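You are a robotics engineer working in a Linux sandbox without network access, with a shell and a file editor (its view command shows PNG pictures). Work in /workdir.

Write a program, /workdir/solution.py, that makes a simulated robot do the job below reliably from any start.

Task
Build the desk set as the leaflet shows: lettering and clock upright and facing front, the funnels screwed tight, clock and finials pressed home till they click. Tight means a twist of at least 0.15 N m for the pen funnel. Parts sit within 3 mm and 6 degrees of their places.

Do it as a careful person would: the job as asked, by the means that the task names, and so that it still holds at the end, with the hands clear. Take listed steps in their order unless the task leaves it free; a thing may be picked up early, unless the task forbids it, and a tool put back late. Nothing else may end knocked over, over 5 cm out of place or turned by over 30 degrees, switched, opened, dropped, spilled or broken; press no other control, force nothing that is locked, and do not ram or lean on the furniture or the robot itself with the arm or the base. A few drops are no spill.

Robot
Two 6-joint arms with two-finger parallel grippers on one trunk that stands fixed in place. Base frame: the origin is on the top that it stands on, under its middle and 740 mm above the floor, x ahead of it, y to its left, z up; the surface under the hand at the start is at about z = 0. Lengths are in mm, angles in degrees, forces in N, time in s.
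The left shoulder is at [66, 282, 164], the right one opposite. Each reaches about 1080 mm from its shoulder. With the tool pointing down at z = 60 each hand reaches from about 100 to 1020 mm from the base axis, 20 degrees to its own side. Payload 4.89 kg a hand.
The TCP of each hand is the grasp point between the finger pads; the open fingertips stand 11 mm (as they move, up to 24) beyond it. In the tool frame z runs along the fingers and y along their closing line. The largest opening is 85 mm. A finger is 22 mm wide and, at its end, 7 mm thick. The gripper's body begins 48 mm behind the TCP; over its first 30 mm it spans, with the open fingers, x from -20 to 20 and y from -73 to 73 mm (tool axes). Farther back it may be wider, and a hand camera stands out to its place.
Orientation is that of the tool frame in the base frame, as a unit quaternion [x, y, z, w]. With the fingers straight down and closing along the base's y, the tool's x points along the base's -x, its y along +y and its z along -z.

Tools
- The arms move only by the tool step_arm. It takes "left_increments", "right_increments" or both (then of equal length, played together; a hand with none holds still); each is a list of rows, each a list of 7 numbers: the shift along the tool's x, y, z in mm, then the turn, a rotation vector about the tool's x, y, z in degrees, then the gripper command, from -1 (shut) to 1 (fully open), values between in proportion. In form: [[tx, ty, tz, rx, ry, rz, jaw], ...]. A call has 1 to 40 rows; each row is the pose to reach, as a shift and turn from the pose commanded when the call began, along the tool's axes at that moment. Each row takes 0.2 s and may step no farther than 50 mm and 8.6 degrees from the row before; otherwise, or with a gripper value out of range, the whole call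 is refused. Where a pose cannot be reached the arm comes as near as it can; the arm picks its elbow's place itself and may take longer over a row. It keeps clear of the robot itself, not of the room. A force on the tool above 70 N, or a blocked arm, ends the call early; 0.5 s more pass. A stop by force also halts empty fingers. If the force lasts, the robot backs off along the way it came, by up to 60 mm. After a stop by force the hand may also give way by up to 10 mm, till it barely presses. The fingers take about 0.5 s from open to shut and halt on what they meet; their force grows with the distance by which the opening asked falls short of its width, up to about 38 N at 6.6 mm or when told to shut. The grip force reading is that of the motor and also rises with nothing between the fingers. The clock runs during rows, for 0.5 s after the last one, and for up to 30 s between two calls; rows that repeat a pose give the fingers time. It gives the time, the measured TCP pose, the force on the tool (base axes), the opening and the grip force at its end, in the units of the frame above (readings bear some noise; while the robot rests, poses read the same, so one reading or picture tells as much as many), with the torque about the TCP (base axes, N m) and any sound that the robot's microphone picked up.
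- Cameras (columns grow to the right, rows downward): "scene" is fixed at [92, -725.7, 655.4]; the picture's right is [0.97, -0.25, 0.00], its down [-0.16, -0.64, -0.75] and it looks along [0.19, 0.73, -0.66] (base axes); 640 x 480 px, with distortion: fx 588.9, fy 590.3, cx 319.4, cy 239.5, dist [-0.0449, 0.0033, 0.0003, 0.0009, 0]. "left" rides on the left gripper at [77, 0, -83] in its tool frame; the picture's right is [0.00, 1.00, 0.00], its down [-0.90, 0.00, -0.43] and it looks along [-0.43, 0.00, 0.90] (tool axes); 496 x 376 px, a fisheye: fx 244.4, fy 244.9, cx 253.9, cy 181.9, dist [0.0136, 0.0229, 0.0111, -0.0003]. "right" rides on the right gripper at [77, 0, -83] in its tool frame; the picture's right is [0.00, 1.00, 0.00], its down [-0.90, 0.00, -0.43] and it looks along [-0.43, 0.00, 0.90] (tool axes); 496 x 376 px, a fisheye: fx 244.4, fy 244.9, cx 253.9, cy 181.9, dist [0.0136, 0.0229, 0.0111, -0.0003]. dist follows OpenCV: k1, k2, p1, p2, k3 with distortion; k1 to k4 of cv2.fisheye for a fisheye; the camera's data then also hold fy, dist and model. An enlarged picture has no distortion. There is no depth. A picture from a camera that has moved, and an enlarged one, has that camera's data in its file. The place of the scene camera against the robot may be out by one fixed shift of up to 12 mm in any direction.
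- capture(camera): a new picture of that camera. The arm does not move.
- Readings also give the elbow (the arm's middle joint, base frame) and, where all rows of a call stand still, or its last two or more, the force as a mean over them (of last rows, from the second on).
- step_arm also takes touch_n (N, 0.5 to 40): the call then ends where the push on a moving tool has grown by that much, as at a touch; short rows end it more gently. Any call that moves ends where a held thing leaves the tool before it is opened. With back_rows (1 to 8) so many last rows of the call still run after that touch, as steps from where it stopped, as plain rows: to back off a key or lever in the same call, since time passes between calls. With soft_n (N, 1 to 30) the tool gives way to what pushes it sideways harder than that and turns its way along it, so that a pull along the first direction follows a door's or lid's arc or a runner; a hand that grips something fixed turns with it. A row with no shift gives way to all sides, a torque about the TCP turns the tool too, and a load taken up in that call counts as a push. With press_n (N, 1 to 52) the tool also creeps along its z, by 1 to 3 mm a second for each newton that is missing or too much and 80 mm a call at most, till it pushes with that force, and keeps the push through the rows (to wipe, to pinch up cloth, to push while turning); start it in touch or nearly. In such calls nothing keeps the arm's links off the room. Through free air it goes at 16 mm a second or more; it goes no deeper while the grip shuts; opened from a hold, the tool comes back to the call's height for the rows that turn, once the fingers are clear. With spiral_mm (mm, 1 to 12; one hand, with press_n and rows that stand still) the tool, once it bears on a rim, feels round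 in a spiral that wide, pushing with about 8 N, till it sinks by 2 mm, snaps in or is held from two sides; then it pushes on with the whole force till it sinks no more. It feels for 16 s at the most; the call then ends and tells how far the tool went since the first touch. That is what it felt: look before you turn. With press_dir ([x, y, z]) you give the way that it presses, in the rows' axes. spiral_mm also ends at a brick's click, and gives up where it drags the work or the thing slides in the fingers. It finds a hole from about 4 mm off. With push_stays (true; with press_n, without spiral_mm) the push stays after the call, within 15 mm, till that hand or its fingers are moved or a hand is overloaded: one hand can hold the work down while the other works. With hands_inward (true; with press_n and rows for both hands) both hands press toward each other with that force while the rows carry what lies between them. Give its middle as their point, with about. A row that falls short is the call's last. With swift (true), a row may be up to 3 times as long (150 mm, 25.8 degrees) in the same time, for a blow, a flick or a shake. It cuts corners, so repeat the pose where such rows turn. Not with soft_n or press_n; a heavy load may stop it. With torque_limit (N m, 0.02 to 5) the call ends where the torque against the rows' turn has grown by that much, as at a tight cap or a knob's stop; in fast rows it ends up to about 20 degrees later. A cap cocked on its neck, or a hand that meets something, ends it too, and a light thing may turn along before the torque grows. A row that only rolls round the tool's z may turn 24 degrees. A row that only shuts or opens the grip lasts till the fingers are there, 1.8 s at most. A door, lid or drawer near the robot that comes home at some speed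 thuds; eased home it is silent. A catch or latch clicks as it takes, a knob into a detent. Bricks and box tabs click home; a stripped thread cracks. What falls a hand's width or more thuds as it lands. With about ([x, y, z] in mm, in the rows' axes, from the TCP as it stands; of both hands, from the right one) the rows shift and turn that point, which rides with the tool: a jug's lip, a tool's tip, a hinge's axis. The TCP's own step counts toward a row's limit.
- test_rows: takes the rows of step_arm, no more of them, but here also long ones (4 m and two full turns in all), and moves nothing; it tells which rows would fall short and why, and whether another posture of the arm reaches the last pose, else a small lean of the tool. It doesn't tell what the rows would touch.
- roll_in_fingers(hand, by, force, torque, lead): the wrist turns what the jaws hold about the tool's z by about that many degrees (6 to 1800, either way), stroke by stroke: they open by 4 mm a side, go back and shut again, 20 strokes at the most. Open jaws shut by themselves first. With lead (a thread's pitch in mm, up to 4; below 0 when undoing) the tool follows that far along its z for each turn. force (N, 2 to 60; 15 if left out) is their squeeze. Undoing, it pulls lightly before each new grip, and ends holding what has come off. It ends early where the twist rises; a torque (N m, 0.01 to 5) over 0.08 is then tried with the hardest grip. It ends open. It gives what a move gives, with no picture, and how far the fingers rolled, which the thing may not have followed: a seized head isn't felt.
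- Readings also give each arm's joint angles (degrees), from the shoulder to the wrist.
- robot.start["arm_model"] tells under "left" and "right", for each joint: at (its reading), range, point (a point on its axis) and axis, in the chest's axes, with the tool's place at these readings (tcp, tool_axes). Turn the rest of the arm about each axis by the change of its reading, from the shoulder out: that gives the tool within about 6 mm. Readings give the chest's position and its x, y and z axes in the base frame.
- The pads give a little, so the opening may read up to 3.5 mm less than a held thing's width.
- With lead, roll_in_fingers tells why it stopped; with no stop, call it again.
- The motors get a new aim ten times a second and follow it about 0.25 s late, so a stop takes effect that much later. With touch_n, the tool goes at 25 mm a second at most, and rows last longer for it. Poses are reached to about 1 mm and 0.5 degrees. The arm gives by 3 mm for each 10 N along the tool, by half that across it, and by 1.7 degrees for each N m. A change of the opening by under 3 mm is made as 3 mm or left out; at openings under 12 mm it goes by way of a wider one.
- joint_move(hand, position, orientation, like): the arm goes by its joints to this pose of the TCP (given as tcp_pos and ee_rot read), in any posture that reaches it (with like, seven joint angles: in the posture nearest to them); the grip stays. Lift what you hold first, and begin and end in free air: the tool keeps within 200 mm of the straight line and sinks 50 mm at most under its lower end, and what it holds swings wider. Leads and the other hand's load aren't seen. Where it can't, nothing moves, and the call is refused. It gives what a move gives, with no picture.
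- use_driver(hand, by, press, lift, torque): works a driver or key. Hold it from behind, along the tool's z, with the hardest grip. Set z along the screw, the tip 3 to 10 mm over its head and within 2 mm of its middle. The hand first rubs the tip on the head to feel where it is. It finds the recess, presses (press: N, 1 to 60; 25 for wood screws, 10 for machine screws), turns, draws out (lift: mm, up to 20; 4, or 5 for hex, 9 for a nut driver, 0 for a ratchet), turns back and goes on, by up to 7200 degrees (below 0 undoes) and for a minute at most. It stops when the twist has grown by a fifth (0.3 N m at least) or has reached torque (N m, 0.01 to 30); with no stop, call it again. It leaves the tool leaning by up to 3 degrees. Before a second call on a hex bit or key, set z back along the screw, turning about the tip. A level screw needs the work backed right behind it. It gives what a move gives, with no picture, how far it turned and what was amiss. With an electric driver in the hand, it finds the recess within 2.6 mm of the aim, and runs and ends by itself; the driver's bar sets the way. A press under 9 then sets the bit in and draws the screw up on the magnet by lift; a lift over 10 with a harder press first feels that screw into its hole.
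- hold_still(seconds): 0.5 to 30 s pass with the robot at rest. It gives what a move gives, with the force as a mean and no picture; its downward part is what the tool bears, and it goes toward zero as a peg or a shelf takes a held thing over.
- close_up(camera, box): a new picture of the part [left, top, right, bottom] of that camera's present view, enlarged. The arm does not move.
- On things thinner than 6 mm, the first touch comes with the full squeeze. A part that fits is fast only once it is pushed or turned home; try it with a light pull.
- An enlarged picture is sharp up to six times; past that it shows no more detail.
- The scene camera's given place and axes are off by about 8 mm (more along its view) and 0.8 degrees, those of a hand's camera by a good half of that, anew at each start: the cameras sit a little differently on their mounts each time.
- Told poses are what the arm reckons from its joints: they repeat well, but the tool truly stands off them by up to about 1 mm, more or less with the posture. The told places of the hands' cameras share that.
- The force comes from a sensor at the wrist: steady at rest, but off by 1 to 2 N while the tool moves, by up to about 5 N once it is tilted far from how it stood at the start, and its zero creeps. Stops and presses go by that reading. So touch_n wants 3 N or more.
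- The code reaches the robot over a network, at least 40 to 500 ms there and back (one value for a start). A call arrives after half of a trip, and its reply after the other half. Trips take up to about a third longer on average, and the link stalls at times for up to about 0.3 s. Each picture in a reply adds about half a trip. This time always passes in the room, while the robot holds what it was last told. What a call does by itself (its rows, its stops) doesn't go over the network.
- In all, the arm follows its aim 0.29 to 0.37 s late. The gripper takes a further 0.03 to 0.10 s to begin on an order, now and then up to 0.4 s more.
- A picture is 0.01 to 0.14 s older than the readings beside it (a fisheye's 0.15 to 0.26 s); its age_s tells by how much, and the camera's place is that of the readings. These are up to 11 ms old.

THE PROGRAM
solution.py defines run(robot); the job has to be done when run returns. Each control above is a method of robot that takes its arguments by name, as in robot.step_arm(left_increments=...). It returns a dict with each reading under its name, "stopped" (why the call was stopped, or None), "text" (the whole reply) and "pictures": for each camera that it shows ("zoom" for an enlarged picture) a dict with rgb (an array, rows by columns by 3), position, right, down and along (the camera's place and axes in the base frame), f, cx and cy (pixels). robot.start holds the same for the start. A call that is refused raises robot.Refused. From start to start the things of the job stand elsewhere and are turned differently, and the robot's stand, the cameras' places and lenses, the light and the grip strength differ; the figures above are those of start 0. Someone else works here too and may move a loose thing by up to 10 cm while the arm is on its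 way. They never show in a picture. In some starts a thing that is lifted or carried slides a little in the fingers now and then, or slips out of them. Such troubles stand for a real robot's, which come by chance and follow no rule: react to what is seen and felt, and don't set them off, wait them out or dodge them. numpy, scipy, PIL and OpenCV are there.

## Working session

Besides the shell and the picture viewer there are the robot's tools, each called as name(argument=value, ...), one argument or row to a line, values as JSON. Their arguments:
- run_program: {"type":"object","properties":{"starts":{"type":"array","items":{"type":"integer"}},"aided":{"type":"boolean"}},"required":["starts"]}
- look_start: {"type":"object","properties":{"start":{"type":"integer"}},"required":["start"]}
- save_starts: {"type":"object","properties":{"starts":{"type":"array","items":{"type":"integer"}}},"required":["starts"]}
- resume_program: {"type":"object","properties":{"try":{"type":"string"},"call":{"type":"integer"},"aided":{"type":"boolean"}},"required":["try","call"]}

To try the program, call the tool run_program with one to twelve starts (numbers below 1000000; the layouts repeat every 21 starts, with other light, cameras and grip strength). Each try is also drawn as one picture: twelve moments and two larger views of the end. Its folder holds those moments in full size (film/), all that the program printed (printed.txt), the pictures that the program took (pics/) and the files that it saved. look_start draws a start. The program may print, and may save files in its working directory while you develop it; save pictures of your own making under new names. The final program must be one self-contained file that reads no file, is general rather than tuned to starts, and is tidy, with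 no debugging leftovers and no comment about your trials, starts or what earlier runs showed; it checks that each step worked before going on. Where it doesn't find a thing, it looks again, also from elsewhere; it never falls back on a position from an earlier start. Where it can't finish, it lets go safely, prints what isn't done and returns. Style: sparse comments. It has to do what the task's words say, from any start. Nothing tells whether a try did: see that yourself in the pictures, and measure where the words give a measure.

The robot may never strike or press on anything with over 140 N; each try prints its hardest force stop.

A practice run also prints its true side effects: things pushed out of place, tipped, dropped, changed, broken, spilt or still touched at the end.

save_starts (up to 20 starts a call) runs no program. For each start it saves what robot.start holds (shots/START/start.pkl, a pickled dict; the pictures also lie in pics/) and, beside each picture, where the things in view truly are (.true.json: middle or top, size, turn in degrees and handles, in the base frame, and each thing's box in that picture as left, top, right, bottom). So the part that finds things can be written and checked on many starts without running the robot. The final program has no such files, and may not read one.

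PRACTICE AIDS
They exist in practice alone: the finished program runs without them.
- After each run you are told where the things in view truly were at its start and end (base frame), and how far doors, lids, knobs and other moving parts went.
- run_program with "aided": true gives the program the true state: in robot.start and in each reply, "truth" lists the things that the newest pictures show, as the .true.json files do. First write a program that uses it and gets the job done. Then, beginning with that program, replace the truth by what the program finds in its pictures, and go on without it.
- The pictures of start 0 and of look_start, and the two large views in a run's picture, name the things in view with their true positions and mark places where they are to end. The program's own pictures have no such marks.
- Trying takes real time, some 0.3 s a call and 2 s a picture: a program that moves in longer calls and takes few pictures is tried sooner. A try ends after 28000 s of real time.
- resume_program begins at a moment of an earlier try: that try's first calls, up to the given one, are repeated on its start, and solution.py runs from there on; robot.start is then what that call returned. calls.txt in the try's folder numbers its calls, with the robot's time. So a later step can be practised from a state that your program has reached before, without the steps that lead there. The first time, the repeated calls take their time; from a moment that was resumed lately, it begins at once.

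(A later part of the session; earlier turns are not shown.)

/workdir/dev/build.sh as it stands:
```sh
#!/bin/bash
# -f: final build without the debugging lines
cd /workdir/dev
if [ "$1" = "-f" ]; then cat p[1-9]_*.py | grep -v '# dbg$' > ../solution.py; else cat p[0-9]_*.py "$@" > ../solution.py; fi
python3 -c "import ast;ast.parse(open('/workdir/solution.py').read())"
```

```bash
cd /workdir && sed -n 420,800p dev/p7_work.py; cat dev/p8_dbg.py dev/tplan3.py dev/ck.py
```

```text
                and helper.reaches(moved(pose, -3 * way)) and hand.reaches(moved(goal, 5 * way))
        except Trouble:
            return False

    prop = next((pose for _, pose in props(cell, hand, place.hosts[0].thing, [goal])[0][:12] if backs(pose)), None)
    del hand.refused[known:]
    try:
        if prop is None:
            raise Trouble('the other hand does not get behind the clock case')
        tare = approach(hand, place, goal, way)
        hand.play(line(hand.T, moved(goal, -0.5 * way), 1.0), soft_n=1, touch_n=8)
        log('  entered', 'short %.2f' % short_of(hand, goal, way), -hand.read('force') @ way - tare)  # dbg
        if short_of(hand, goal, way) > 3.5:
            raise Trouble('the clock does not go in')
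        helper.move(moved(prop, -3 * way), step=0.8, touch_n=4)
        strokes = 0
        while CLICK not in hand.sounds and strokes < 12 and -hand.read('force') @ way < tare + 36:
            strokes += 1
            if not together(cell, {hand: 1.5 * way, helper: -1.2 * way}) or short_of(hand, goal, way) > 5:
                break
            log('  squeeze', 'short %.2f' % short_of(hand, goal, way), -hand.read('force') @ way - tare, helper.read('force') @ way, hand.sounds)  # dbg
        while (pushes := np.array([-hand.read('force') @ way - tare, helper.read('force') @ way])).min() > 4.5 and strokes:
            strokes -= 1
            together(cell, {hand: -0.3 * pushes.min() * way, helper: 0.3 * pushes.min() * way})
            log('  eased', 'short %.2f' % short_of(hand, goal, way), -hand.read('force') @ way - tare, helper.read('force') @ way)  # dbg
    finally:
        helper.play([moved(helper.T, 4 * way), moved(helper.T, 5 * way + 15 * Z), moved(helper.T, 5 * way + 45 * Z)])
    if CLICK not in hand.sounds:
        raise Trouble('the clock did not click')


def press_finial(hand, place, goal, way):
    tare = slide_in(hand, place, goal, way, 1.5)
    for newtons in (20, 30):
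        if CLICK not in hand.sounds:
            why = push(hand, way, tare + newtons)
            log('  press', newtons, why, untwist(inv(goal) @ hand.T), hand.read('force'), hand.sounds)  # dbg
    if CLICK not in hand.sounds:
        raise Trouble('the finial did not click')


def screw_funnel(hand, place, goal, way):
    slide_in(hand, place, goal, way, 5)
    grasp = hand.width

    def roll(by, **options):
        why = hand.note(hand.robot.roll_in_fingers(hand=hand.name, by=by, force=30, lead=np.sign(by) * PITCH, **options))
        log('  roll', why, untwist(inv(goal) @ hand.T), hand.width)  # dbg
        return why or ''

    why = next(filter(None, (roll(1800, torque=TIGHT) for _ in range(4))), '')
    if 'twist' not in why or short_of(hand, goal, way) > 3:
        any(roll(-1800) or hand.width < grasp + 2 for _ in range(3))
        hand.jaws(0)
        raise Trouble('the funnel did not come tight on its seat')


def gauge_sign(cell, hand, place):
    """Seen edge-on, the sign doesn't show how far it hangs out of the fingers, so it is set down on a pillar's pin."""
    load, level = hand.held, place.goal(cell.base)[:3, :3]
    under_pads = apply(inv(load.pose), (0, 0, 0)) * X
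    goals = [frame(apply(host.thing.T, PILLAR.high * Z), level) @ frame(-under_pads) @ inv(load.pose) for host in place.hosts]
    goal = max(goals, key=lambda goal: cell.space(hand, as_it_is=True).slack(goal, 2))
    if hand.move(moved(goal, 13 * Z), step=15):
        raise Trouble('the hand does not get over the pillar')
    hang = feel(hand, moved(goal, -16 * Z), 3.5, 0.8) - 16
    hand.move(moved(hand.T, 12 * Z))
    if hang < -15:
        raise Trouble('the sign does not meet the pin')
    ray = max(apply(load.pose, [(42.5, 0, 17), (-42.5, 0, 17)]), key=lambda end: end[0]) - hand.lens[:3, 3]
    load.pose = moved(load.pose, ray * (hang + 0.5) / ray[2])
    log('  gauge', hang)  # dbg


def slot_sign(cell, hand, place, views):
    """The slots have no lead-in, so the corner under the camera goes in first, then the other, each lined up by eye."""
    load, sign = hand.held, hand.held.thing
    near = int(np.sign(load.pose[0, 0]))
    area = np.vstack([extent(host.thing, 2) for host in place.hosts])

    def mouths(end):
        middle = place.goal(cell.base) @ shift(z=place.depth)
        return middle @ shift(apply(inv(middle) @ place.hosts[end > 0].thing.T, (5, 0, 52))[0] - end * 41)

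    def aim(end, lean, reach, height, aside=0.0):
        near_corner = shift(near * reach, aside * (end == near), height) @ turn(Z, end * aside / 1.48 * (end != near))
        return mouths(end) @ near_corner @ turn(Y, near * lean) @ shift(-near * 42.5) @ inv(load.pose)

    def corner(end):
        return apply(inv(mouths(end)) @ hand.T @ load.pose, (end * 42.5, 0, 0))

    def line_up(end, pose, aside):
        for _ in range(3):
            goal = aim(end, *pose, aside)
            hand.play([moved(goal, 3 * Z), moved(goal, 1.5 * Z), goal])
            view = snap(hand, np.vstack([area, extent(sign, 3, hand.T @ load.pose)]))
            if end == near:
                check_load(hand, view)
            refit_seat(cell, place, views + [view])
            keep(view, 'sign corner', cell.things)  # dbg
            log('  corner', end, aside, corner(end))  # dbg
            if abs(corner(end)[1] - aside) < 0.25 and corner(end)[2] < 4:
                break

    def dips(end):
        depth, hinge = corner(end)[2] + 3.5, hand.T @ load.pose @ shift(near * 42.5)
        goal = moved(hand.T, -depth * Z) if end == near else hinge @ turn(Y, -near * depth / 1.48) @ inv(hinge) @ hand.T
        why = hand.play(line(hand.T, goal, 0.5, 0.3), touch_n=3)
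        log('  dip', why and why[:18], corner(end), hand.read('force'), hand.read('wrist_torque'))  # dbg
        return not why or corner(end)[2] < -1.8

    gauge_sign(cell, hand, place)
    hand.move(aim(near, 9.5, 41, 14), step=15)
    for end, pose in (near, (9.5, 41, 2)), (-near, (5, 42.9, -5.4)):
        for aside in 0, 0.55, -0.55, 0, 1.1, -1.1, 1.6, -1.6:
            line_up(end, pose, aside)
            if dips(end):
                break
        else:
            raise Trouble('the sign does not find its slots')
        if end == near:
            hand.move(aim(end, 9.5, 41.3, -5.4))
    goal = aim(-near, 0, 42.8, -place.depth)
    hand.move(moved(goal, (place.depth - 11) * Z), step=2, touch_n=4)
    all(hand.play(line(hand.T, goal, 2.0), soft_n=1, touch_n=5) and short_of(hand, goal, -Z) > 3 for _ in range(3))
    log('  down', untwist(inv(goal) @ hand.T), hand.read('force'))  # dbg
    if short_of(hand, goal, -Z) > 12:
        raise Trouble('the sign does not go down')


def judge(cell, place, view):
    """What the view tells of the part in its place; where it shows the part, the part's pose is set."""
    thing, goal = place.thing, place.goal(cell.base)
    if thing.kind is SIGN and abs(unit(view.camera[:3, 3] - thing.middle) @ goal[:3, 1]) < 0.25:
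        return UNCLEAR
    before, thing.T = thing.T, goal
    keep(view, f'{thing.kind.name} done', cell.things)  # dbg
    T, share = fit(thing, [view], (0.5, 0.5, 1.5, 1.5, 1.5, 2), cell.things, FINE)
    pivot = frame(thing.pivot)
    for lean in (0, 8, -8) if thing.kind in (CASE, CASED_CLOCK) else (0,):
        thing.T = goal @ pivot @ turn(X, lean) @ inv(pivot)
        far, far_share = fit(thing, [view], (1, 1, 5, 4, 4, 2), cell.things, WIDE[2:] + FINE)
        if far_share > max(share + 0.15, 0.55):
            T, share = far, far_share
    thing.T, off = goal, untwist(inv(goal @ pivot) @ T @ pivot)
    colour = cover(view, thing, goal, backdrop(view, thing, cell.things))
    log('  verify', thing.kind.name, off, 'share %.2f' % share, 'cover', colour and round(colour, 2))  # dbg
    if share < 0.4:
        thing.T = before
        return GONE if colour is not None and colour < 0.2 else UNCLEAR
    thing.T = T
    degrees = {PEN: 8, CASED_CLOCK: 2.6}.get(thing.kind, 5)
    return HOME if np.linalg.norm(off[:3]) < 2.8 and np.linalg.norm(off[3:]) < degrees else ASKEW


def verify(cell, hand, place, view=None, free=True):
    """Looks at the part in its place, from more sides if need be; two looks must speak against it.

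    A part that is gone is forgotten. One that sits askew counts as loose again if it is free to be lifted.
    """
    thing, looks = place.thing, [judge(cell, place, view)] if view else []
    for turned in 90, 20, 160:
        if HOME in looks:
            break
        try:
            vantage(cell, hand, thing.middle, cell.base.T @ turn(Z, turned) @ DOWN, 110, 70)
        except Trouble:
            continue
        view = snap(hand, extent(thing, 30))
        refit_base(cell, [view])
        looks.append(judge(cell, place, view))
    against = [look for look in looks if look in (ASKEW, GONE)]
    verdict = HOME if HOME in looks else min(against) if len(against) > 1 else UNCLEAR
    thing.fitted = verdict != GONE and not (verdict == ASKEW and free)
    if not thing.fitted:
        place.thing = None
    elif verdict == ASKEW:
        print(f'The {thing.kind.name} looks askew, but can no longer be moved.')
    if verdict == GONE:
        cell.things.remove(thing)
    elif thing.fitted and verdict != HOME:
        thing.T = place.goal(cell.base)
    return verdict


def onlooker(cell):
    return min(cell.hands, key=lambda hand: (bool(hand.held), hand.arm.mirror[1] * cell.base.T[1, 3]))


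def inspect(cell, steps):
    """Looks over the parts that were fitted; returns whether they all still are."""
    hand, fitted = onlooker(cell), [place for place in steps if place.thing]
    if fitted:
        vantage(cell, hand, apply(cell.base.T, (0, 0, 50)), cell.base.T @ turn(Z, 90) @ DOWN, 90, 190)
        view = snap(hand, np.vstack([extent(place.thing, 15) for place in fitted]))
        refit_base(cell, [view])
    for place in fitted:
        if all(host.thing for host in place.hosts):
            verify(cell, hand, place, view, free=place.kind in (CASE, CASED_CLOCK, PEN))
        else:
            cell.things.remove(place.thing)
            place.thing = None
    return all(place.thing for place in fitted)


def find_seated(cell, place):
    """A part that is nowhere else to be seen may have slid into its place. If it has yet to be made fast, it stays loose."""
    thing = place.thing = Thing(place.kind, place.goal(cell.base), place.sunk, cell.base)
    cell.things.append(thing)
    if verify(cell, onlooker(cell), place, free=place.kind is not CLOCK) in (GONE, UNCLEAR):
        place.thing, cell.things = None, [t for t in cell.things if t is not thing]
        raise Lost(f'no {place.kind.name} is to be seen')
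    if place.kind in (FINIAL, FUNNEL):
        place.thing, thing.fitted = None, False


def unite(cell, steps):
    """Once the clock has clicked in, it and its case are one part."""
    case, clock = steps[0], steps.pop(1)
    cell.things.remove(clock.thing)
    case.kind = case.thing.kind = CASED_CLOCK
    verify(cell, onlooker(cell), case)


def fit_part(cell, move, thing, place):
    hand, kind = move.hand, thing.kind
    goal, way, views = bring(cell, move, thing, place)
    hand.sounds = ''
    try:
        if kind is SIGN:
            slot_sign(cell, hand, place, views)
        elif kind is CLOCK:
            press_clock(cell, hand, place, goal, way)
        else:
            {FINIAL: press_finial, FUNNEL: screw_funnel}.get(kind, slide_in)(hand, place, goal, way)
    except Trouble:
        if CLICK not in hand.sounds or kind not in (CLOCK, FINIAL):
            if hand.move(moved(hand.T, -way * (place.standoff - short_of(hand, goal, way))), step=5, touch_n=9):
                let_go(hand, move.grip.width + kind.release)
                raise Lost(f'the {kind.name} is stuck')
            raise
    let_go(hand, move.grip.width + kind.release, max(RETREAT, between_fingers(kind, move.grip) * (kind is PEN) + 8))
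    thing.sunk, thing.seat, thing.fitted, place.thing = place.sunk, cell.base, True, thing
    verdict = verify(cell, hand, place, snap(hand, extent(thing, 10)), free=kind not in (CLOCK, FINIAL, FUNNEL))
    if not thing.fitted:
        raise (Lost if verdict == GONE else Trouble)(f'the {kind.name} is not in its place')
    for hand in cell.hands:
        hand.refused.clear()


# ---------------------------------------------------------------- the job

CARRIES, TROUBLES = 80, 25
TROUBLES = 8  # dbg


def choose(cell, place):
    """Picks the handiest loose part for the place and looks at it; returns it, the move and the views."""
    (_, move), thing = min(((plan(cell, t, place), t) for t in cell.loose(place.kind)), key=lambda p: p[0][0])
    views = []
    for _ in range(2):
        hand = move.hand if move else cell.hands[int(thing.middle[1] < 0)]
        if views and views[0].hand is hand:
            break
        views = examine(cell, hand, thing, thing.T @ move.grip.tool if move else DOWN)
        cost, move = plan(cell, thing, place, prefer=hand)
    while not move and cell.daring < 18:
        cell.daring += 6
        cost, move = plan(cell, thing, place)
    if not move:
        cell.daring = 0
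        raise Lost(f'there is no way to take the {thing.kind.name}')
    log(place.kind.name, move.hand.name, 'cost %.0f' % cost, 'tilt %.0f' % angle_between(-move.grip.tool[:3, 2], Z), 'to', 'place' if move.rest is None else move.rest[:3, 3])  # dbg
    return thing, move, views


def put_aside(cell, hand):
    """Lowers whatever the hand holds to a bare spot on the table and lets go."""
    thing = hand.held.thing
    for spot in free_spots(cell, thing):
        R = frame(R=hand.T[:3, :3])
        low = moved(R, spot - Z * min(apply(R @ hand.held.pose, thing.kind.points)[:, 2].min(), -30))
        try:
            cell.travel(hand, moved(low, 50 * Z))
        except Trouble:
            continue
        hand.move(moved(low, -30 * Z), step=4, touch_n=4)
        let_go(hand, hand.width + 16, 50)
        break


def carry(cell, place):
    """One carry of a part, to its place or to where it can be taken better."""
    hand = next((hand for hand in cell.hands if hand.held), None)
    if hand:
        thing = hand.held.thing
        thing.T = hand.T @ hand.held.pose
        move = None if hand.held.unsure or thing.kind is not place.kind else plan(cell, thing, place)[1]
        if not move:
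            put_aside(cell, hand)
            raise Lost(f'the {thing.kind.name} had to be put down')
    else:
        thing, move, views = choose(cell, place)
        take(cell, move, thing, views)
    mark(cell, STEPS, 'held ' + thing.kind.name)  # dbg
    if STOP == thing.kind.name: raise SystemExit  # dbg
    if move.rest is None:
        move.hand.held.attempts += 1
        fit_part(cell, move, thing, place)
        cell.tried.clear()
    else:
        lay_down(cell, move, thing)
        del cell.tried[len(cell.tried) - (hand is None):]
    cell.daring = 0


def dropped(cell):
    """Forgets loads that are gone; returns whether there was one."""
    gone = False
    for hand in cell.hands:
        load, hand.held = hand.held, None
        if load and hand.jaws(0) < EMPTY:
            load.thing.holder, gone = None, True
        else:
            hand.held = load
    return gone


def build(cell, steps):
    """Works through the steps, looking round afresh whenever something is amiss; returns whether all is done."""
    unsure, troubles = True, 0
    if RESUME: unsure = False  # dbg
    for _ in range(CARRIES):
        try:
            if unsure:
                survey(cell, steps)
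                if make_room(cell):
                    continue
            unsure = False
            if steps[1].kind is CLOCK and steps[1].thing:
                unite(cell, steps)
                unsure = not steps[0].thing
                continue
            place = next((place for place in steps if not place.thing), None)
            if SKIP: place = next((place for place in steps if not place.thing and place.kind.name not in SKIP), None) or exit()  # dbg
            if not place:
                if inspect(cell, steps):
                    return True
                raise Lost('a part is no longer in its place')
            mark(cell, steps, place.kind.name)  # dbg
            (carry if cell.loose(place.kind) else find_seated)(cell, place)
        except Trouble as trouble:
            print(f'Trying again: {trouble}.')
            troubles += 1
            unsure = dropped(cell) or unsure or isinstance(trouble, Lost)
            if troubles > TROUBLES:
                break
    return False


def run(robot):
    robot = Counted(robot)  # dbg
    cell, steps = Cell(robot), places()
    globals()["STEPS"] = steps  # dbg
    if RESUME: more = restore(cell, steps)  # dbg
    if RESUME and 'experiment' in globals(): return experiment(cell, steps, more)  # dbg
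    for hand in cell.hands:
        if RESUME: break  # dbg
        hand.move(moved(hand.T, Z * max(0, 340 - hand.T[2, 3])))
    done = build(cell, steps)
    for hand in cell.hands:
        try:
            if hand.held:
                put_aside(cell, hand)
            if hand.T[2, 3] < 260:
                any(cell.drive(hand, hand.arm.pose(q)) for q in PARKS)
        except Trouble as trouble:
            print(f'The {hand.name} hand could not withdraw: {trouble}.')
    left = [place.kind.name for place in steps if not place.thing] or ['the last check']
    print('The desk set is built.' if done else f'Not done: {", ".join(left)}.')
_run = run  # dbg
def run(robot):  # dbg
    try: _run(robot)  # dbg
    except SystemExit: pass  # dbg
    finally: pickle.dump(SAVED, open('x.pkl', 'wb')); open('log.txt', 'w').write(LOG.getvalue())  # dbg
from ck import *
def first(run):
    d=pickle.load(open(glob.glob(f'/workdir/runs/{run}')[0]+'/x.pkl','rb'))
    return min(int(k.split()[1]) for k in d if k.startswith('ckpt'))
def chain(c,t,pl):
    s=''
    for k in range(5):
        c.daring=0; m=plan(c,t,pl)[1]
        while not m and c.daring<18: c.daring+=6; m=plan(c,t,pl)[1]
        if m is None: return s+'FAIL'
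        s+=m.hand.name[0].upper()+'%d'%round(angle_between(-m.grip.tool[:3,2],Z))+('n' if m.spare<16 else '')+'!'*(c.daring//6)
        c.daring=0
        if m.rest is None: return s
        t.T=m.rest; t.sunk=-50; t.seat=None; s+='>'
        if 0.2<t.T[2,2]<0.6: t.T=upright(t.T[:3,3]*[1,1,0])
    return s+'LOOP'
def prepare(c):
    for t in c.things:
        if not t.kind.fixture and t.sunk<0: S.settle(t,c.things)
def simulate(c,steps,n):
    o=[]; t0=time.time(); prepare(c)
    for pl in steps:
        loose=c.loose(pl.kind)
        if not loose: o.append(pl.kind.name+' absent'); t=Thing(pl.kind,np.eye(4)); c.things.append(t)
        else:
            t=min(loose,key=lambda t:plan(c,t,pl)[0]) if len(loose)>1 else loose[0]
            o.append(pl.kind.name[-4:]+':'+chain(c,t,pl))
        t.T=pl.goal(c.base); t.fitted=True; pl.thing=t
    print(n,'%.0fs'%(time.time()-t0),' '.join(o),flush=True)
if __name__=='__main__':
    for r in sys.argv[1:]: simulate(*cell_at(r+'/../'+r,first(r)),r)
from why import *
import pickle,glob
def cell_at(run,call):
    d=pickle.load(open(sorted(glob.glob(f'/workdir/runs/{run}*'),key=len)[0]+'/x.pkl','rb'))
    k=[k for k in d if k.startswith(f'ckpt {call} ')][0]
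    S.RESUME=d[k]
    from fake import Fake
    c=Cell(Fake(0,S)); steps=places(); S.restore(c,steps); S.RESUME=None
    return c,steps
```

```bash
cd /workdir && cat dev/p4_kinds.py dev/p4_tfind.py
```

```text
# ---------------------------------------------------------------- the things
# A part's origin is the middle of its foot, z is up and -y is its front. The clock's z points out of its dial.

class Piece:
    """A convex part of a thing, or with a face a flat patch. Higher layers are drawn later; marks tell twin poses apart."""

    def __init__(self, colour, points, layer=0, face=None, trust=1.0, against=None, mark=False):
        self.colour, self.points, self.layer, self.face = colour, np.array(points, float), layer, face
        self.middle, self.trust, self.against, self.mark = self.points.mean(0), trust, against, mark


def lathe(*profile, sides=40):
    rim = np.array([heading(a) for a in np.arange(sides) * 360 / sides])
    return np.vstack([r * rim + z * Z for r, z in profile])


def ball(radius, z):
    return lathe(*[(radius * np.cos(a), z + radius * np.sin(a)) for a in np.linspace(-1.5, 1.5, 17)], sides=28)


def cuboid(low, high):
    return np.unique(np.array(list(itertools.product(*zip(low, high))), float), axis=0)


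def plate(x, y, z, half_x, half_y):
    return cuboid((x - half_x, y - half_y, z), (x + half_x, y + half_y, z))


class Grip:
    """The tool's pose in a part's frame: the fingers close across the point, and their tips stand beyond it."""

    def __init__(self, point, width, beyond, roll, tilt=0, aside=0.0, cost=0.0):
        self.tool = frame(point) @ turn(Z, roll) @ turn(Y, tilt) @ DOWN @ shift(aside, 0, beyond - tip(width))
        self.point, self.width, self.cost = np.array(point, float), width, cost


def corner_grip(z, width, roll, tilt, cost=0.0):
    """A slanting grip whose pads reach down the part's axis to this height with a corner."""
    return Grip(z * Z, width, 0, roll, tilt, 11 * np.sign(tilt), cost)


def placed(T, grips):
    for grip in grips:
        grip.tool, grip.point = T @ grip.tool, apply(T, grip.point)
    return grips


def upended(height, grips):
    return placed(shift(z=height) @ turn(Y, 180), grips)


def slantwise(width, heights, depths, rolls=(0, 180, 10, 190, -10, 170), cost=0.0):
    """Grips that suit a part both lying and standing: the pads' corners reach so deep past its axis when it lies."""
    return [Grip(z * Z - np.sign(tilt) * depth * heading(roll), width, 0, roll, tilt, -11 * np.sign(tilt),
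                 cost + abs(z - heights[0]) / 3 + 2 * (depths[0] - depth) + abs(wrap(roll, 90)))
            for z in heights for depth in depths for roll in rolls for tilt in (35, 45, 55, -35, -45)]


def crosswise(width, heights, depths, rolls=(0, 180, 10, 190, -10, 170)):
    """Grips that carry a lying part as it lies."""
    return [Grip((0, 0, z), width, beyond, roll, side * tilt,
                 cost=abs(z - heights[0]) / 2 + 2 * (depths[0] - beyond) + abs(wrap(roll, 90)) / 2 + abs(tilt - 90) / 4)
            for z in heights for beyond in depths for roll in rolls for side in (1, -1) for tilt in (90, 70, 110, 130)]


def leaning(z, width, tilts):
    """Grips on a standing round part that has no room straight above it."""
    return [corner_grip(z, width, roll, tilt, abs(tilt) / 5) for roll in range(0, 360, 20) for tilt in tilts]


def face_down(height, width):
    """Grips on a disc that lies on its face: slanting ones turn it over, straight ones carry it as it lies."""
    return upended(height, leaning(0.9, width, (60, 53, -42)) + [Grip((0, 0, 5), width, 4, roll) for roll in range(0, 360, 30)])


def endwise(middle, length, depths):
    """Grips on both ends of a lying part."""
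    return placed(shift(z=middle) @ turn(Y, 90),
                  [corner_grip(-depth, length, roll, tilt, 15 - depth + abs(tilt) / 5)
                   for depth in depths for roll in (90, 270) for tilt in (0, 20, -20, 35, -35, 50, -50)])


class Kind:
    """What a thing looks like, the room it takes, how it may rest, and how it is held to fit it or to turn it.

    release is how much wider the fingers open to leave it in its place.
    """

    def __init__(self, name, colours, pieces, blocks=None, ups=(Z,), twins=(), grips=(), turning=(), release=9, fixture=False):
        self.name, self.colours, self.pieces, self.release, self.fixture = name, colours, pieces, release, fixture
        self.points = np.vstack([p.points for p in pieces])
        self.low, self.high = self.points.min(0), self.points.max(0)
        self.middle, self.radius = (self.low + self.high) / 2, np.linalg.norm(self.high - self.low) / 2
        self.blocks = blocks or [block(self.low, self.high)]
        self.round = len(self.blocks[0][1]) == 2
        self.rests = [self.resting(unit(np.array(up, float))) for up in ups]
        self.twins = [frame(self.middle) @ R @ frame(-self.middle) for R in (np.eye(4), *twins)]
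        self.grips, self.turning = list(grips), list(turning)
        grid = [np.linspace(a + 2, b - 2, int((b - a) / 14) + 2) for a, b in zip(self.low, self.high)]
        self.beads = np.array([(*p, 2.0) for p in itertools.product(*grid)])

    def resting(self, up):
        """The pose on the level z = 0 with this direction of the part upward and its middle over the origin."""
        R = turn(unit(np.cross(up, Z)) if abs(up[2]) < 0.999 else Y, angle_between(up, Z))
        return moved(R, np.r_[-apply(R, self.middle)[:2], -apply(R, self.points)[:, 2].min()])


class Thing:
    def __init__(self, kind, T, sunk=-50.0, seat=None):
        self.kind, self.T, self.sunk, self.seat = kind, T, sunk, seat
        self.holder, self.settled, self.oriented, self.fitted = None, False, False, False

    @property
    def pieces(self):
        return [piece for piece in self.kind.pieces if self.oriented or not piece.mark]

    @property
    def middle(self):
        return apply(self.T, self.kind.middle)

    @property
    def pivot(self):
        """The point about which the part may lean: between the pads, or in the hole that it stands in."""
        if self.holder:
            return self.holder.held.point
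        depth = self.sunk - self.T[2, 3]
        return Z * depth / 2 if depth > 0 else self.kind.middle

    def pose_in(self, view):
        return view.tool @ self.holder.held.pose if self.holder is view.hand else self.T

    def middle_in(self, view):
        return apply(self.pose_in(view), self.kind.middle)

    def blocks(self):
        return [(self.T @ T, half) for T, half in self.kind.blocks]


def socket(x, y, half_x, half_y):
    return [Piece(GOLD, plate(x, y, TOP, half_x + 1.15, half_y + 1.15), 1, Z),
            Piece(PLAIN, plate(x, y, TOP, half_x, half_y), 2, Z, against=GOLD)]


def slab(half_x, half_y, top):
    return [Piece(SLATE, cuboid((-half_x, -half_y, 0), (half_x, half_y, top)), trust=0.5),
            Piece(SLATE, plate(0, 0, top, half_x, half_y), 1, Z)]


TOP, STUD_TOP = 22.0, 39.0
CASE_AT, PILLARS_AT, STUDS_AT = (0, 26), [(-46, -34), (46, -34)], [(-88, 18), (88, 18)]
RACK_TOP, BOARD_TOP = 36.0, 12.0
ANY_ROLL, SQUARE = range(0, 360, 15), range(0, 360, 90)
HALF_TURNS = [turn(axis, 180) for axis in (X, Y, Z)]

FRAMES = socket(*CASE_AT, 29.4, 12.4) + socket(*PILLARS_AT[0], 8.17, 8.17) + socket(*PILLARS_AT[1], 8.17, 8.17)
SOCKETS = Kind('sockets', [GOLD], FRAMES)
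BASE = Kind('base', [GREEN],
            [Piece(GREEN, cuboid((-120, -58, 0), (120, 58, TOP)), trust=0.3), *FRAMES,
             *[Piece(PLAIN, lathe((3, TOP), (3, 37.8), (1.8, STUD_TOP)) + (*at, 0), 3, against=GREEN) for at in STUDS_AT]],
            [block((-120, -58, 0), (120, 58, TOP)), *[rod(3, TOP, STUD_TOP, *at) for at in STUDS_AT]], fixture=True)
SOCKET_WIDTH = 41
SOCKET_GRIPS = [Grip((*CASE_AT, TOP), SOCKET_WIDTH, 7, roll) for roll in (90, 270)]
RACK = Kind('rack', [SLATE], slab(55, 100, RACK_TOP), fixture=True)
BOARD = Kind('board', [SLATE], slab(55, 100, BOARD_TOP),
             [block((-55, -100, 0), (55, 100, BOARD_TOP)),
              *[rod(2.5, 0, top, x, y) for x in (-28, 28) for y, top in ((-70, 17), (0, 20), (70, 22))]], fixture=True)
NEXT_DOOR = Kind("neighbour's work", [SLATE], slab(105, 50, 37),
                 [block((-120, -58, 0), (120, 70, 38)), block((-110, -38, 0), (110, 70, 120)), block((-130, 55, 0), (200, 600, 170)),
                  block((-25, -45, 0), (310, 600, 12), shift(150) @ turn(Y, -60)), block((230, -45, 0), (400, 600, 200))],
                 fixture=True)
LEAFLET = Kind('leaflet', [GREEN],
               [Piece(GREEN, apply(shift(y=-96.5) @ turn(X, 60), cuboid((58.5, 15.3, 0), (196.7, 81.9, 0))))],
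               [block((-213, 0, -12), (213, 310, 3), shift(y=-96.5) @ turn(X, 60)),
                block((-213, -35, 0), (213, 100, 105)), block((-213, 20, 0), (213, 100, 205))], fixture=True)

RECESS = shift(0, -11, 60) @ turn(X, 90)
CASE = Kind('clock case', [WOOD],
            [Piece(WOOD, cuboid((-28, -11, 0), (28, 11, 88))),
             Piece(WOOD, apply(RECESS, lathe((19.6, 0))), 1, -Y, mark=True)],
            ups=(-Y, Z, X), twins=HALF_TURNS,
            grips=[Grip((0, 0, 66), 56, 6, roll) for roll in (90, 270)],
            turning=slantwise(56, (56,), (9.8,), (90, 270)) + upended(88, slantwise(56, (56,), (9.8,), (90, 270)))
            + crosswise(56, (44, 28, 60), (7,), (90, 270)) + slantwise(22, (56,), (21,), (0, 180)))
CLOCK = Kind('clock', [GOLD, PALE, DARK],
             [Piece(DARK, lathe((17.5, 0), (18.5, 1), (18.5, 7.5)), trust=0.3),
              Piece(GOLD, lathe((22.5, 7.5), (22.5, 14.8), (21, 17))),
              Piece(PALE, lathe((19, 17)), 1, Z, against=GOLD),
              Piece(RED, [(0, 9.9, 17), (-3, 17.1, 17), (3, 17.1, 17)], 2, Z, trust=2, mark=True)],
             [rod(22.5, 0, 17)], ups=(Z, -Z), release=21,
             grips=[corner_grip(8.8, 45, 90 + roll, tilt, abs(tilt - 50) / 5 + abs(roll) / 4)
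                    for roll in (0, 22, -22, 45, -45, 58, -58) for tilt in (35, 42, 50, 57, 63)],
             turning=[Grip((0, 0, 12), 45, 8, roll) for roll in ANY_ROLL] + leaning(2, 45, (20, -20, 35)) + face_down(17, 45))
CLOCK_IN_CASE = shift(0, -3.5, 60) @ turn(X, 90)
CASED_CLOCK = Kind('cased clock', [WOOD, PALE],
                   [CASE.pieces[0], *[Piece(p.colour, apply(CLOCK_IN_CASE, p.points), p.layer, -Y if p.layer else None, against=p.against)
                                      for p in CLOCK.pieces[1:]]],
                   CASE.blocks + [(CLOCK_IN_CASE @ T, half) for T, half in CLOCK.blocks], ups=(-Y, Z, X), grips=CASE.grips,
                   turning=[grip for grip in CASE.turning if grip.width > 45])
PILLAR = Kind('pillar', [GOLD],
              [Piece(GOLD, cuboid((-6.9, -6.9, 0), (6.9, 6.9, 52))),
               Piece(GOLD, plate(4.95, 0, 52, 1.95, 1.38), 1, Z, mark=True),
               Piece(GOLD, cuboid((6.9, -1.38, 17), (6.9, 1.38, 52)), 1, X, trust=0.5, mark=True),
               Piece(GOLD, lathe((2.8, 52), (2.8, 56.2), (1.55, 58)), 2)],
              [block((-7, -7, 0), (7, 7, 52)), rod(2.8, 52, 58)],
              ups=(Z, X), twins=[turn(Z, a) for a in (90, 180, 270)],
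              grips=[Grip((0, 0, 42), 14, 10, roll, cost=2 * (roll % 180 > 0)) for roll in SQUARE],
              turning=slantwise(14, (36,), (6,), SQUARE) + crosswise(14, (27, 14, 40), (5,), SQUARE))
SIGN = Kind('sign', [DARK],
            [Piece(PLAIN, cuboid((-42.5, -1, 0), (42.5, 1, 34))),
             Piece(DARK, cuboid((-42.5, -1, 0), (42.5, -1, 34)), 1, -Y),
             Piece(PLAIN, plate(0, 0, 34, 42.5, 1), 2, Z)],
            ups=(-Y,), twins=[turn(Z, 180)],
            grips=[Grip((0, 0, 29), 2, 6, roll) for roll in (0, 180)], release=4)
FINIAL = Kind('finial', [GOLD],
              [Piece(GOLD, lathe((8, 0), (8, 8.85), (3.6, 11.3))), Piece(GOLD, ball(7.45, 17.4))],
              [rod(8, 0, 25)], ups=(Z, (1, 0, -0.05)),
              grips=[Grip((0, 0, 6), 16, 4, roll) for roll in ANY_ROLL],
              turning=slantwise(16, (16.5, 19), (6.6, 5)) + crosswise(16, (11, 3, 20), (5.5, 2.5))
              + endwise(12.4, 25, (6, 3)) + leaning(1, 16, (20, -20, 35)))
ROSETTE = Kind('rosette', [GOLD],
               [Piece(GOLD, lathe((16, 0), (16, 6), (10, 8), (3.5, 9))), Piece(GOLD, lathe((3.46, 9)), 1, Z, trust=0.5)],
               [rod(16, 0, 9)], ups=(Z, -Z, (0.67, 0, 0.74)),
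               grips=[Grip((0, 0, 4), 32, 3, roll) for roll in ANY_ROLL],
               turning=leaning(0.7, 32, (15, -15, 30, -30, 42, -42)) + face_down(9, 32))
FUNNEL = Kind('funnel', [DARK, GOLD],
              [Piece(DARK, lathe((9.1, 0), (11.6, 55.2))), Piece(GOLD, lathe((12.25, 55.2), (12.25, 60))),
               Piece(DARK, lathe((10.55, 60)), 1, Z, against=GOLD)],
              [rod(12, 0, 60)], ups=(Z, (1, 0, 0.045), (1, 0, 0.3), (1, 0, -0.2)),
              grips=[Grip((0, 0, 50), 24, 12, roll) for roll in ANY_ROLL],
              turning=slantwise(22, (44, 54, 32), (9, 5.5)) + crosswise(22, (36, 48, 22, 12), (7, 3.5))
              + endwise(30, 60, (7.5, 3)) + leaning(37, 24, (20, -20, 35)))
PEN = Kind('pen', [RED],
           [Piece(GOLD, lathe((0.6, 0), (4.4, 14))), Piece(RED, lathe((4.4, 14), (5.2, 30), (5.2, 68))),
            Piece(GOLD, lathe((5.7, 68), (5.7, 72.5))), Piece(RED, lathe((5.2, 72.5), (2.7, 148), (1.2, 150)))],
           [rod(5.7, 0, 150)], ups=((1, 0, 0.0),),
           grips=[Grip((0, 0, 112), 8, 12, roll) for roll in ANY_ROLL] + slantwise(10, (96,), (4.2,), (0, 180), 20),
           turning=crosswise(11, (70, 45, 95), (4,)))


# ---------------------------------------------------------------- finding things

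CELL, MARGIN = 4.0, 50
PLAN = np.stack(np.meshgrid(np.arange(-56, 700, CELL), np.arange(-720, 720, CELL), [0.0], indexing='ij'), -1)[:, :, 0]
LEVEL = (8, 8, 1, 0.3, 0.3, 6)
WIDE = (14, 10, 7, 5, 3, 2, 1.5)


def from_above(views, layer, z):
    """The mean over all views of one of their layers, laid out on the plan at height z."""
    total, seen = np.zeros((2,) + PLAN.shape[:2], np.float32)
    for view in views:
        uv = np.float32(view.project(PLAN + z * Z))
        weight = cv2.remap(np.float32(view.fingers == 0), uv, None, cv2.INTER_NEAREST)
        total += weight * cv2.remap(np.float32(layer(view)), uv, None, cv2.INTER_LINEAR)
        seen += weight
    return total / np.maximum(seen, 1)


def oblongs(plan, half_x, half_y, count):
    """The places and turns at which the plan holds an oblong of this size, best first."""
    steps = np.arange(-36, 37) * CELL
    around = np.stack(np.meshgrid(steps, steps, [0.0], indexing='ij'), -1)[:, :, 0]
    scores = []
    for yaw in range(0, 180, 5):
        out = (np.abs(apply(turn(Z, -yaw), around)[..., :2]) - (half_x, half_y)).max(-1)
        inside, border = out < 0, (out > 2) & (out < 16)
        scores.append(cv2.filter2D(plan, -1, np.float32(inside / inside.sum() - border / border.sum()), borderType=cv2.BORDER_CONSTANT))
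    yaws, best, found = 5 * np.argmax(scores, 0), np.max(scores, 0) / 255, []
    for _ in range(count):
        at = np.unravel_index(best.argmax(), best.shape)
        found.append((float(best[at]), upright(PLAN[at], yaws[at])))
        best[(np.abs(apply(inv(found[-1][1]), PLAN)[..., :2]) < (half_x + 45, half_y + 45)).all(-1)] = -1
    return found


def best_views(views, point, count):
    def worth(view):
        return view.scale(point) * unit(view.camera[:3, 3] - point)[2] * (0.2 + view.shows(point, 60))

    return sorted([v for v in views if v.shows(point, 8)], key=worth)[-count:]


def agreement(thing, views, scenes=None):
    """The mean cover in the views that show the thing, without the worst third."""
    scores = [cover(v, thing, thing.T, scenes and scenes[v]) for v in best_views(views, thing.middle, 6)]
    scores = sorted(s for s in scores if s is not None)
    return float(np.mean(scores[len(scores) // 3:])) * (1 if len(scores) > 1 or len(views) < 2 else 0.75) if scores else 0.0


def laid_on(thing, views, spread=LEVEL, reaches=WIDE, others=()):
    """Fits the thing to survey views; returns the share of its edges that were found."""
    chosen = best_views(views, thing.middle, 4)
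    if not chosen:
        return 0.0
    thing.T, share = fit(thing, chosen, spread, others, reaches, loose=1.0)
    if thing.kind.fixture:
        thing.T = upright(thing.T[:3, 3] * [1, 1, 0], yaw_of(thing.T))
    return share


def find_base(views, known):
    """The base's pose; a base that is known already is not taken to have been turned round."""
    score, T = oblongs(from_above(views, lambda v: v.mask(GREEN), 18), 120, 58, 1)[0]
    if score < (0.15 if known else 0.3):
        return None
    ways = [Thing(BASE, T @ turn(Z, a)) for a in (0, 180)]
    if known:
        ways = [max(ways, key=lambda way: way.T[:3, 0] @ known.T[:3, 0]), Thing(BASE, known.T)]
    shares = [laid_on(base, views) for base in ways]
    marks = [fit(Thing(SOCKETS, b.T), best_views(views, b.middle, 4), LEVEL, reaches=(6, 4, 3, 2, 1), loose=3)[1] for b in ways]
    return ways[int(np.argmax(np.add(marks, shares)))].T


def find_leaflet(views, base):
    plan = from_above(views, lambda v: v.mask(GREEN), 42)
    plan[(np.abs(apply(inv(base.T), PLAN)[..., :2]) < (150, 90)).all(-1)] = 0
    best = 0.35, None
    for _, T in oblongs(plan, 69, 17, 3):
        T = T @ turn(Z, 180 * (T[:3, 1] @ T[:3, 3] < 0))
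        leaflet = Thing(LEAFLET, T @ frame(-LEAFLET.middle * [1, 1, 0]))
        best = max(best, (laid_on(leaflet, views) * min(1, 2 * agreement(leaflet, views)), leaflet), key=lambda b: b[0])
    return best[1]


def rack_load(rack, views):
    """The parts that stand in the rack's holes, each with its score."""
    homes = [(PILLAR, (x, -75, 22)) for x in (-28, 28)] + [(PEN, (x, 75, 6)) for x in (-28, 28)]
    load = [Thing(kind, rack.T @ frame(at), RACK_TOP, rack) for kind, at in homes]
    for thing in load:
        lean = 3 if thing.kind is PEN else 0.3
        laid_on(thing, views, (5, 5, 0.3, lean, lean, 0.3), WIDE[1:])
    return [(agreement(thing, views), thing) for thing in load]


def find_stands(views, known):
    """The rack with its load, the board and the neighbours' racks: all are slate blocks of much the same size."""
    def as_before(kind, T):
        return sum(t.T[:3, 0] @ T[:3, 0] for t in known if t.kind is kind and np.linalg.norm((t.T - T)[:3, 3]) < 115)

    racks, boards, found = [], [], []
    for score, T in oblongs(from_above(views, lambda v: v.mask(SLATE), 24), 55, 100, 6):
        if score > 0.27 and np.linalg.norm(T[:3, 3]) > 90:
            rack, board = Thing(RACK, T), Thing(BOARD, T)
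            laid_on(rack, views)
            boards.append((laid_on(board, views) * score + abs(as_before(BOARD, T)) / 2, T, board))
            for way in (Thing(RACK, rack.T @ turn(Z, a)) for a in (0, 180)):
                load = rack_load(way, views)
                parts = [Thing(SIGN, way.T @ shift(z=24), RACK_TOP, way)] + [thing for seen, thing in load if seen > 0.3]
                racks.append((np.mean([seen for seen, _ in load]) + as_before(RACK, way.T) / 2, T, way, *parts))
    for options in racks, boards:
        worth, T, *things = max(options, key=lambda option: option[0], default=(0, None))
        if worth > 0.3:
            found += things
            boards[:] = [option for option in boards if option[1] is not T]
    return found + [Thing(NEXT_DOOR, shift(*T[:2, 3]) @ np.diag([1, np.sign(T[1, 3]), 1, 1])) for _, T, _ in boards]


def support(things, point):
    """The height of what lies under a point, and the fixture that it belongs to."""
    for thing in things:
        if thing.kind in (BASE, RACK, BOARD):
            T, half = thing.blocks()[0]
            if np.all(np.abs(apply(inv(T), point)[:2]) < half[:2] + 2):
                return 2 * half[2], thing
    return 0.0, None


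def guesses_at(kind, view, uv, things):
    """Ways in which a thing of this kind may rest so that its middle shows at this pixel."""
    for level in (0.0, BOARD_TOP, TOP, RACK_TOP):
        for rest in kind.rests:
            middle = view.on_level(uv, level + apply(rest, kind.middle)[2])
            if any(support(things, middle + reach * heading(a))[0] == level for reach, a in ((0, 0), *zip([18] * 4, (0, 90, 180, 270)))):
                spun = kind.round and abs(rest[2, 2]) > 0.99
                for yaw in (0,) if spun else range(0, 180 if kind is CASE else 360, 20 if kind.radius < 30 else 12):
                    yield upright(np.r_[middle[:2], level], yaw) @ rest


def centred(view, like, thing, T, scene):
    """Slides the pose level to where it covers its colour best; returns the cover and the pose."""
    found = stencil(view, thing, T, scene)
    if found is None:
        return 0.0, T
    middle = apply(T, thing.kind.middle)
    reach = int(min(min(thing.kind.radius, 20) * 0.6 * view.scale(middle), MARGIN))
    window = tuple(slice(side.start + MARGIN - reach, side.stop + MARGIN + reach) for side in found[0])
    _, score, _, best = cv2.minMaxLoc(cv2.matchTemplate(like[window], found[1], cv2.TM_CCORR))
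    return score, moved(T, view.on_level(view.project(middle) + best - reach, middle[2]) - middle)


def barred(things, point):
    """Whether no part of the set can be at this point."""
    blocks = [b for t in things if t.kind in (LEAFLET, NEXT_DOOR) for b in t.blocks()] + TRUNK
    inside = np.all((point > PLAN[0, 0] - 10)[:2] & (point < PLAN[-1, -1])[:2])
    behind = any(abs(x) < 235 and y > -98 for x, y, _ in (apply(inv(t.T), point) for t in things if t.kind is LEAFLET))
    return behind or not inside or block_gap(blocks, np.r_[point, 0.0][None]) < 2


def candidates(kind, views, things):
    """Things of this kind that the views may show besides the known ones, each with its score."""
    sockets = [Thing(SOCKETS, t.T) for t in things if t.kind is BASE]
    scenes = {view: backdrop(view, None, things + sockets) for view in views}
    likes = {view: view.mask(kind.colours[0]) * (scenes[view][1] == 0) for view in views}
    size = np.prod(np.sort(kind.high - kind.low)[1:])
    patches = []
    for view in views:
        like = cv2.morphologyEx(np.uint8(likes[view] > 110), cv2.MORPH_CLOSE, np.ones((3, 3)))
        _, _, stats, centres = cv2.connectedComponentsWithStats(like)
        for (*_, area), uv in zip(stats[1:], centres[1:]):
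            point, steep = view.on_level(uv, 15), -view.rays(uv)[2]
            if steep > 0.5 and 0.08 < area / view.scale(point) ** 2 / size < 3 and not barred(things, point):
                patches.append((steep * view.scale(point) * (0.3 + view.shows(point, 30)), view, uv))
    found, probe = [], Thing(kind, np.eye(4))
    for _, view, uv in sorted(patches, key=lambda p: -p[0]):
        if sum(np.linalg.norm(view.project(t.middle) - uv) < 0.4 * kind.radius * view.scale(t.middle) for _, t in found) > 2:
            continue
        like = np.pad(np.float32(likes[view]), MARGIN)
        tried = sorted((centred(view, like, probe, T, scenes[view]) for T in guesses_at(kind, view, uv, things)), key=lambda g: -g[0])
        scored = [(agreement(t, views, scenes), t) for t in (Thing(kind, T) for score, T in tried[:8] if score > 0.3)]
        for score, thing in sorted(scored, key=lambda s: -s[0])[:2]:
            if score > 0.2:
                flat = np.abs(thing.T[2, :3]).max() > 0.9999
                share = laid_on(thing, views, (4, 4, 1, 1, 1, 10) if flat else (4, 4, 3, 8, 8, 10), (4, 3, 2, 1.5, 1), things)
                found.append((agreement(thing, views, scenes) * (0.5 + 0.5 * share), thing))
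    return found


def doubts(thing, mirages):
    """How often a closer look has not found such a thing there."""
    return sum(old.kind is thing.kind and np.linalg.norm(old.middle - thing.middle) < 15 for old in mirages)


def find_parts(wanted, views, things, mirages):
    """Finds as many of the wanted kinds (a list, with repeats) as the views show; finds that proved false rank last."""
    wanted, found = list(wanted), []
    scored = [c for kind in dict.fromkeys(wanted) for c in candidates(kind, views, things)]
    for score, thing in sorted(scored, key=lambda c: doubts(c[1], mirages) - c[0]):
        taken = block_gap([b for t in found for b in t.blocks()], np.r_[thing.middle, 0.0][None]) < 3
        if score > 0.3 + 0.15 * doubts(thing, mirages) and thing.kind in wanted and not taken and not barred(things, thing.middle):
            thing.seat = support(things, thing.middle)[1]
            wanted.remove(thing.kind)
            found.append(thing)
    return found


def settle(thing, things):
    """Sets a pose that is nearly a plain rest exactly so; of a lying round thing it turns the x axis upward."""
    kind, middle = thing.kind, thing.middle
    R = thing.T[:3, :3]
    if kind.round and abs(R[2, 2]) < 0.95:
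        y = unit(np.cross(R[:, 2], Z))
        R = np.c_[np.cross(y, R[:, 2]), y, R[:, 2]]
    thing.T = frame(middle - R @ kind.middle, R)
    level = support(things, middle)[0]
    for rest, twin in itertools.product(kind.rests[:3 if kind is CASE else 2], kind.twins):
        up = R @ (rest @ twin)[2, :3]
        height = level + apply(rest, kind.middle)[2]
        if angle_between(up, Z) < 5 and abs(middle[2] - height) < 2.5:
            R = turn(unit(np.cross(up, Z)), angle_between(up, Z))[:3, :3] @ R
            thing.T = frame(np.r_[middle[:2], height] - R @ kind.middle, R)
            return True
    return False


def orient_board(things):
    """The board's short pegs are at the finials' end."""
    for board in [t for t in things if t.kind is BOARD]:
        ends = [apply(inv(board.T), t.middle)[1] * (1 if t.kind is FUNNEL else -1) for t in things
                if t.kind in (FINIAL, FUNNEL) and support(things, t.middle)[1] is board]
        board.T = board.T @ turn(Z, 180 * (sum(ends) < 0))
```

```bash
cd /workdir && dev/build.sh && (time ./py dev/tplan3.py 034_start16 034_start13 034_start17 029_start6) 2>&1 | tail -20
```

```text
Traceback (most recent call last):
  File "/workdir/dev/tplan3.py", line 31, in <module>
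    for r in sys.argv[1:]: simulate(*cell_at(r+'/../'+r,first(r)),r)
                           ~~~~~~~~^^^^^^^^^^^^^^^^^^^^^^^^^^^^^^^^^
  File "/workdir/dev/tplan3.py", line 29, in simulate
    print(n,'%.0fs'%(time.time()-t0),' '.join(o),flush=True)
    ~~~~~^^^^^^^^^^^^^^^^^^^^^^^^^^^^^^^^^^^^^^^^^^^^^^^^^^^
TypeError: print() got an unexpected keyword argument 'flush'

real	0m49.669s
user	0m46.526s
sys	0m2.327s
```

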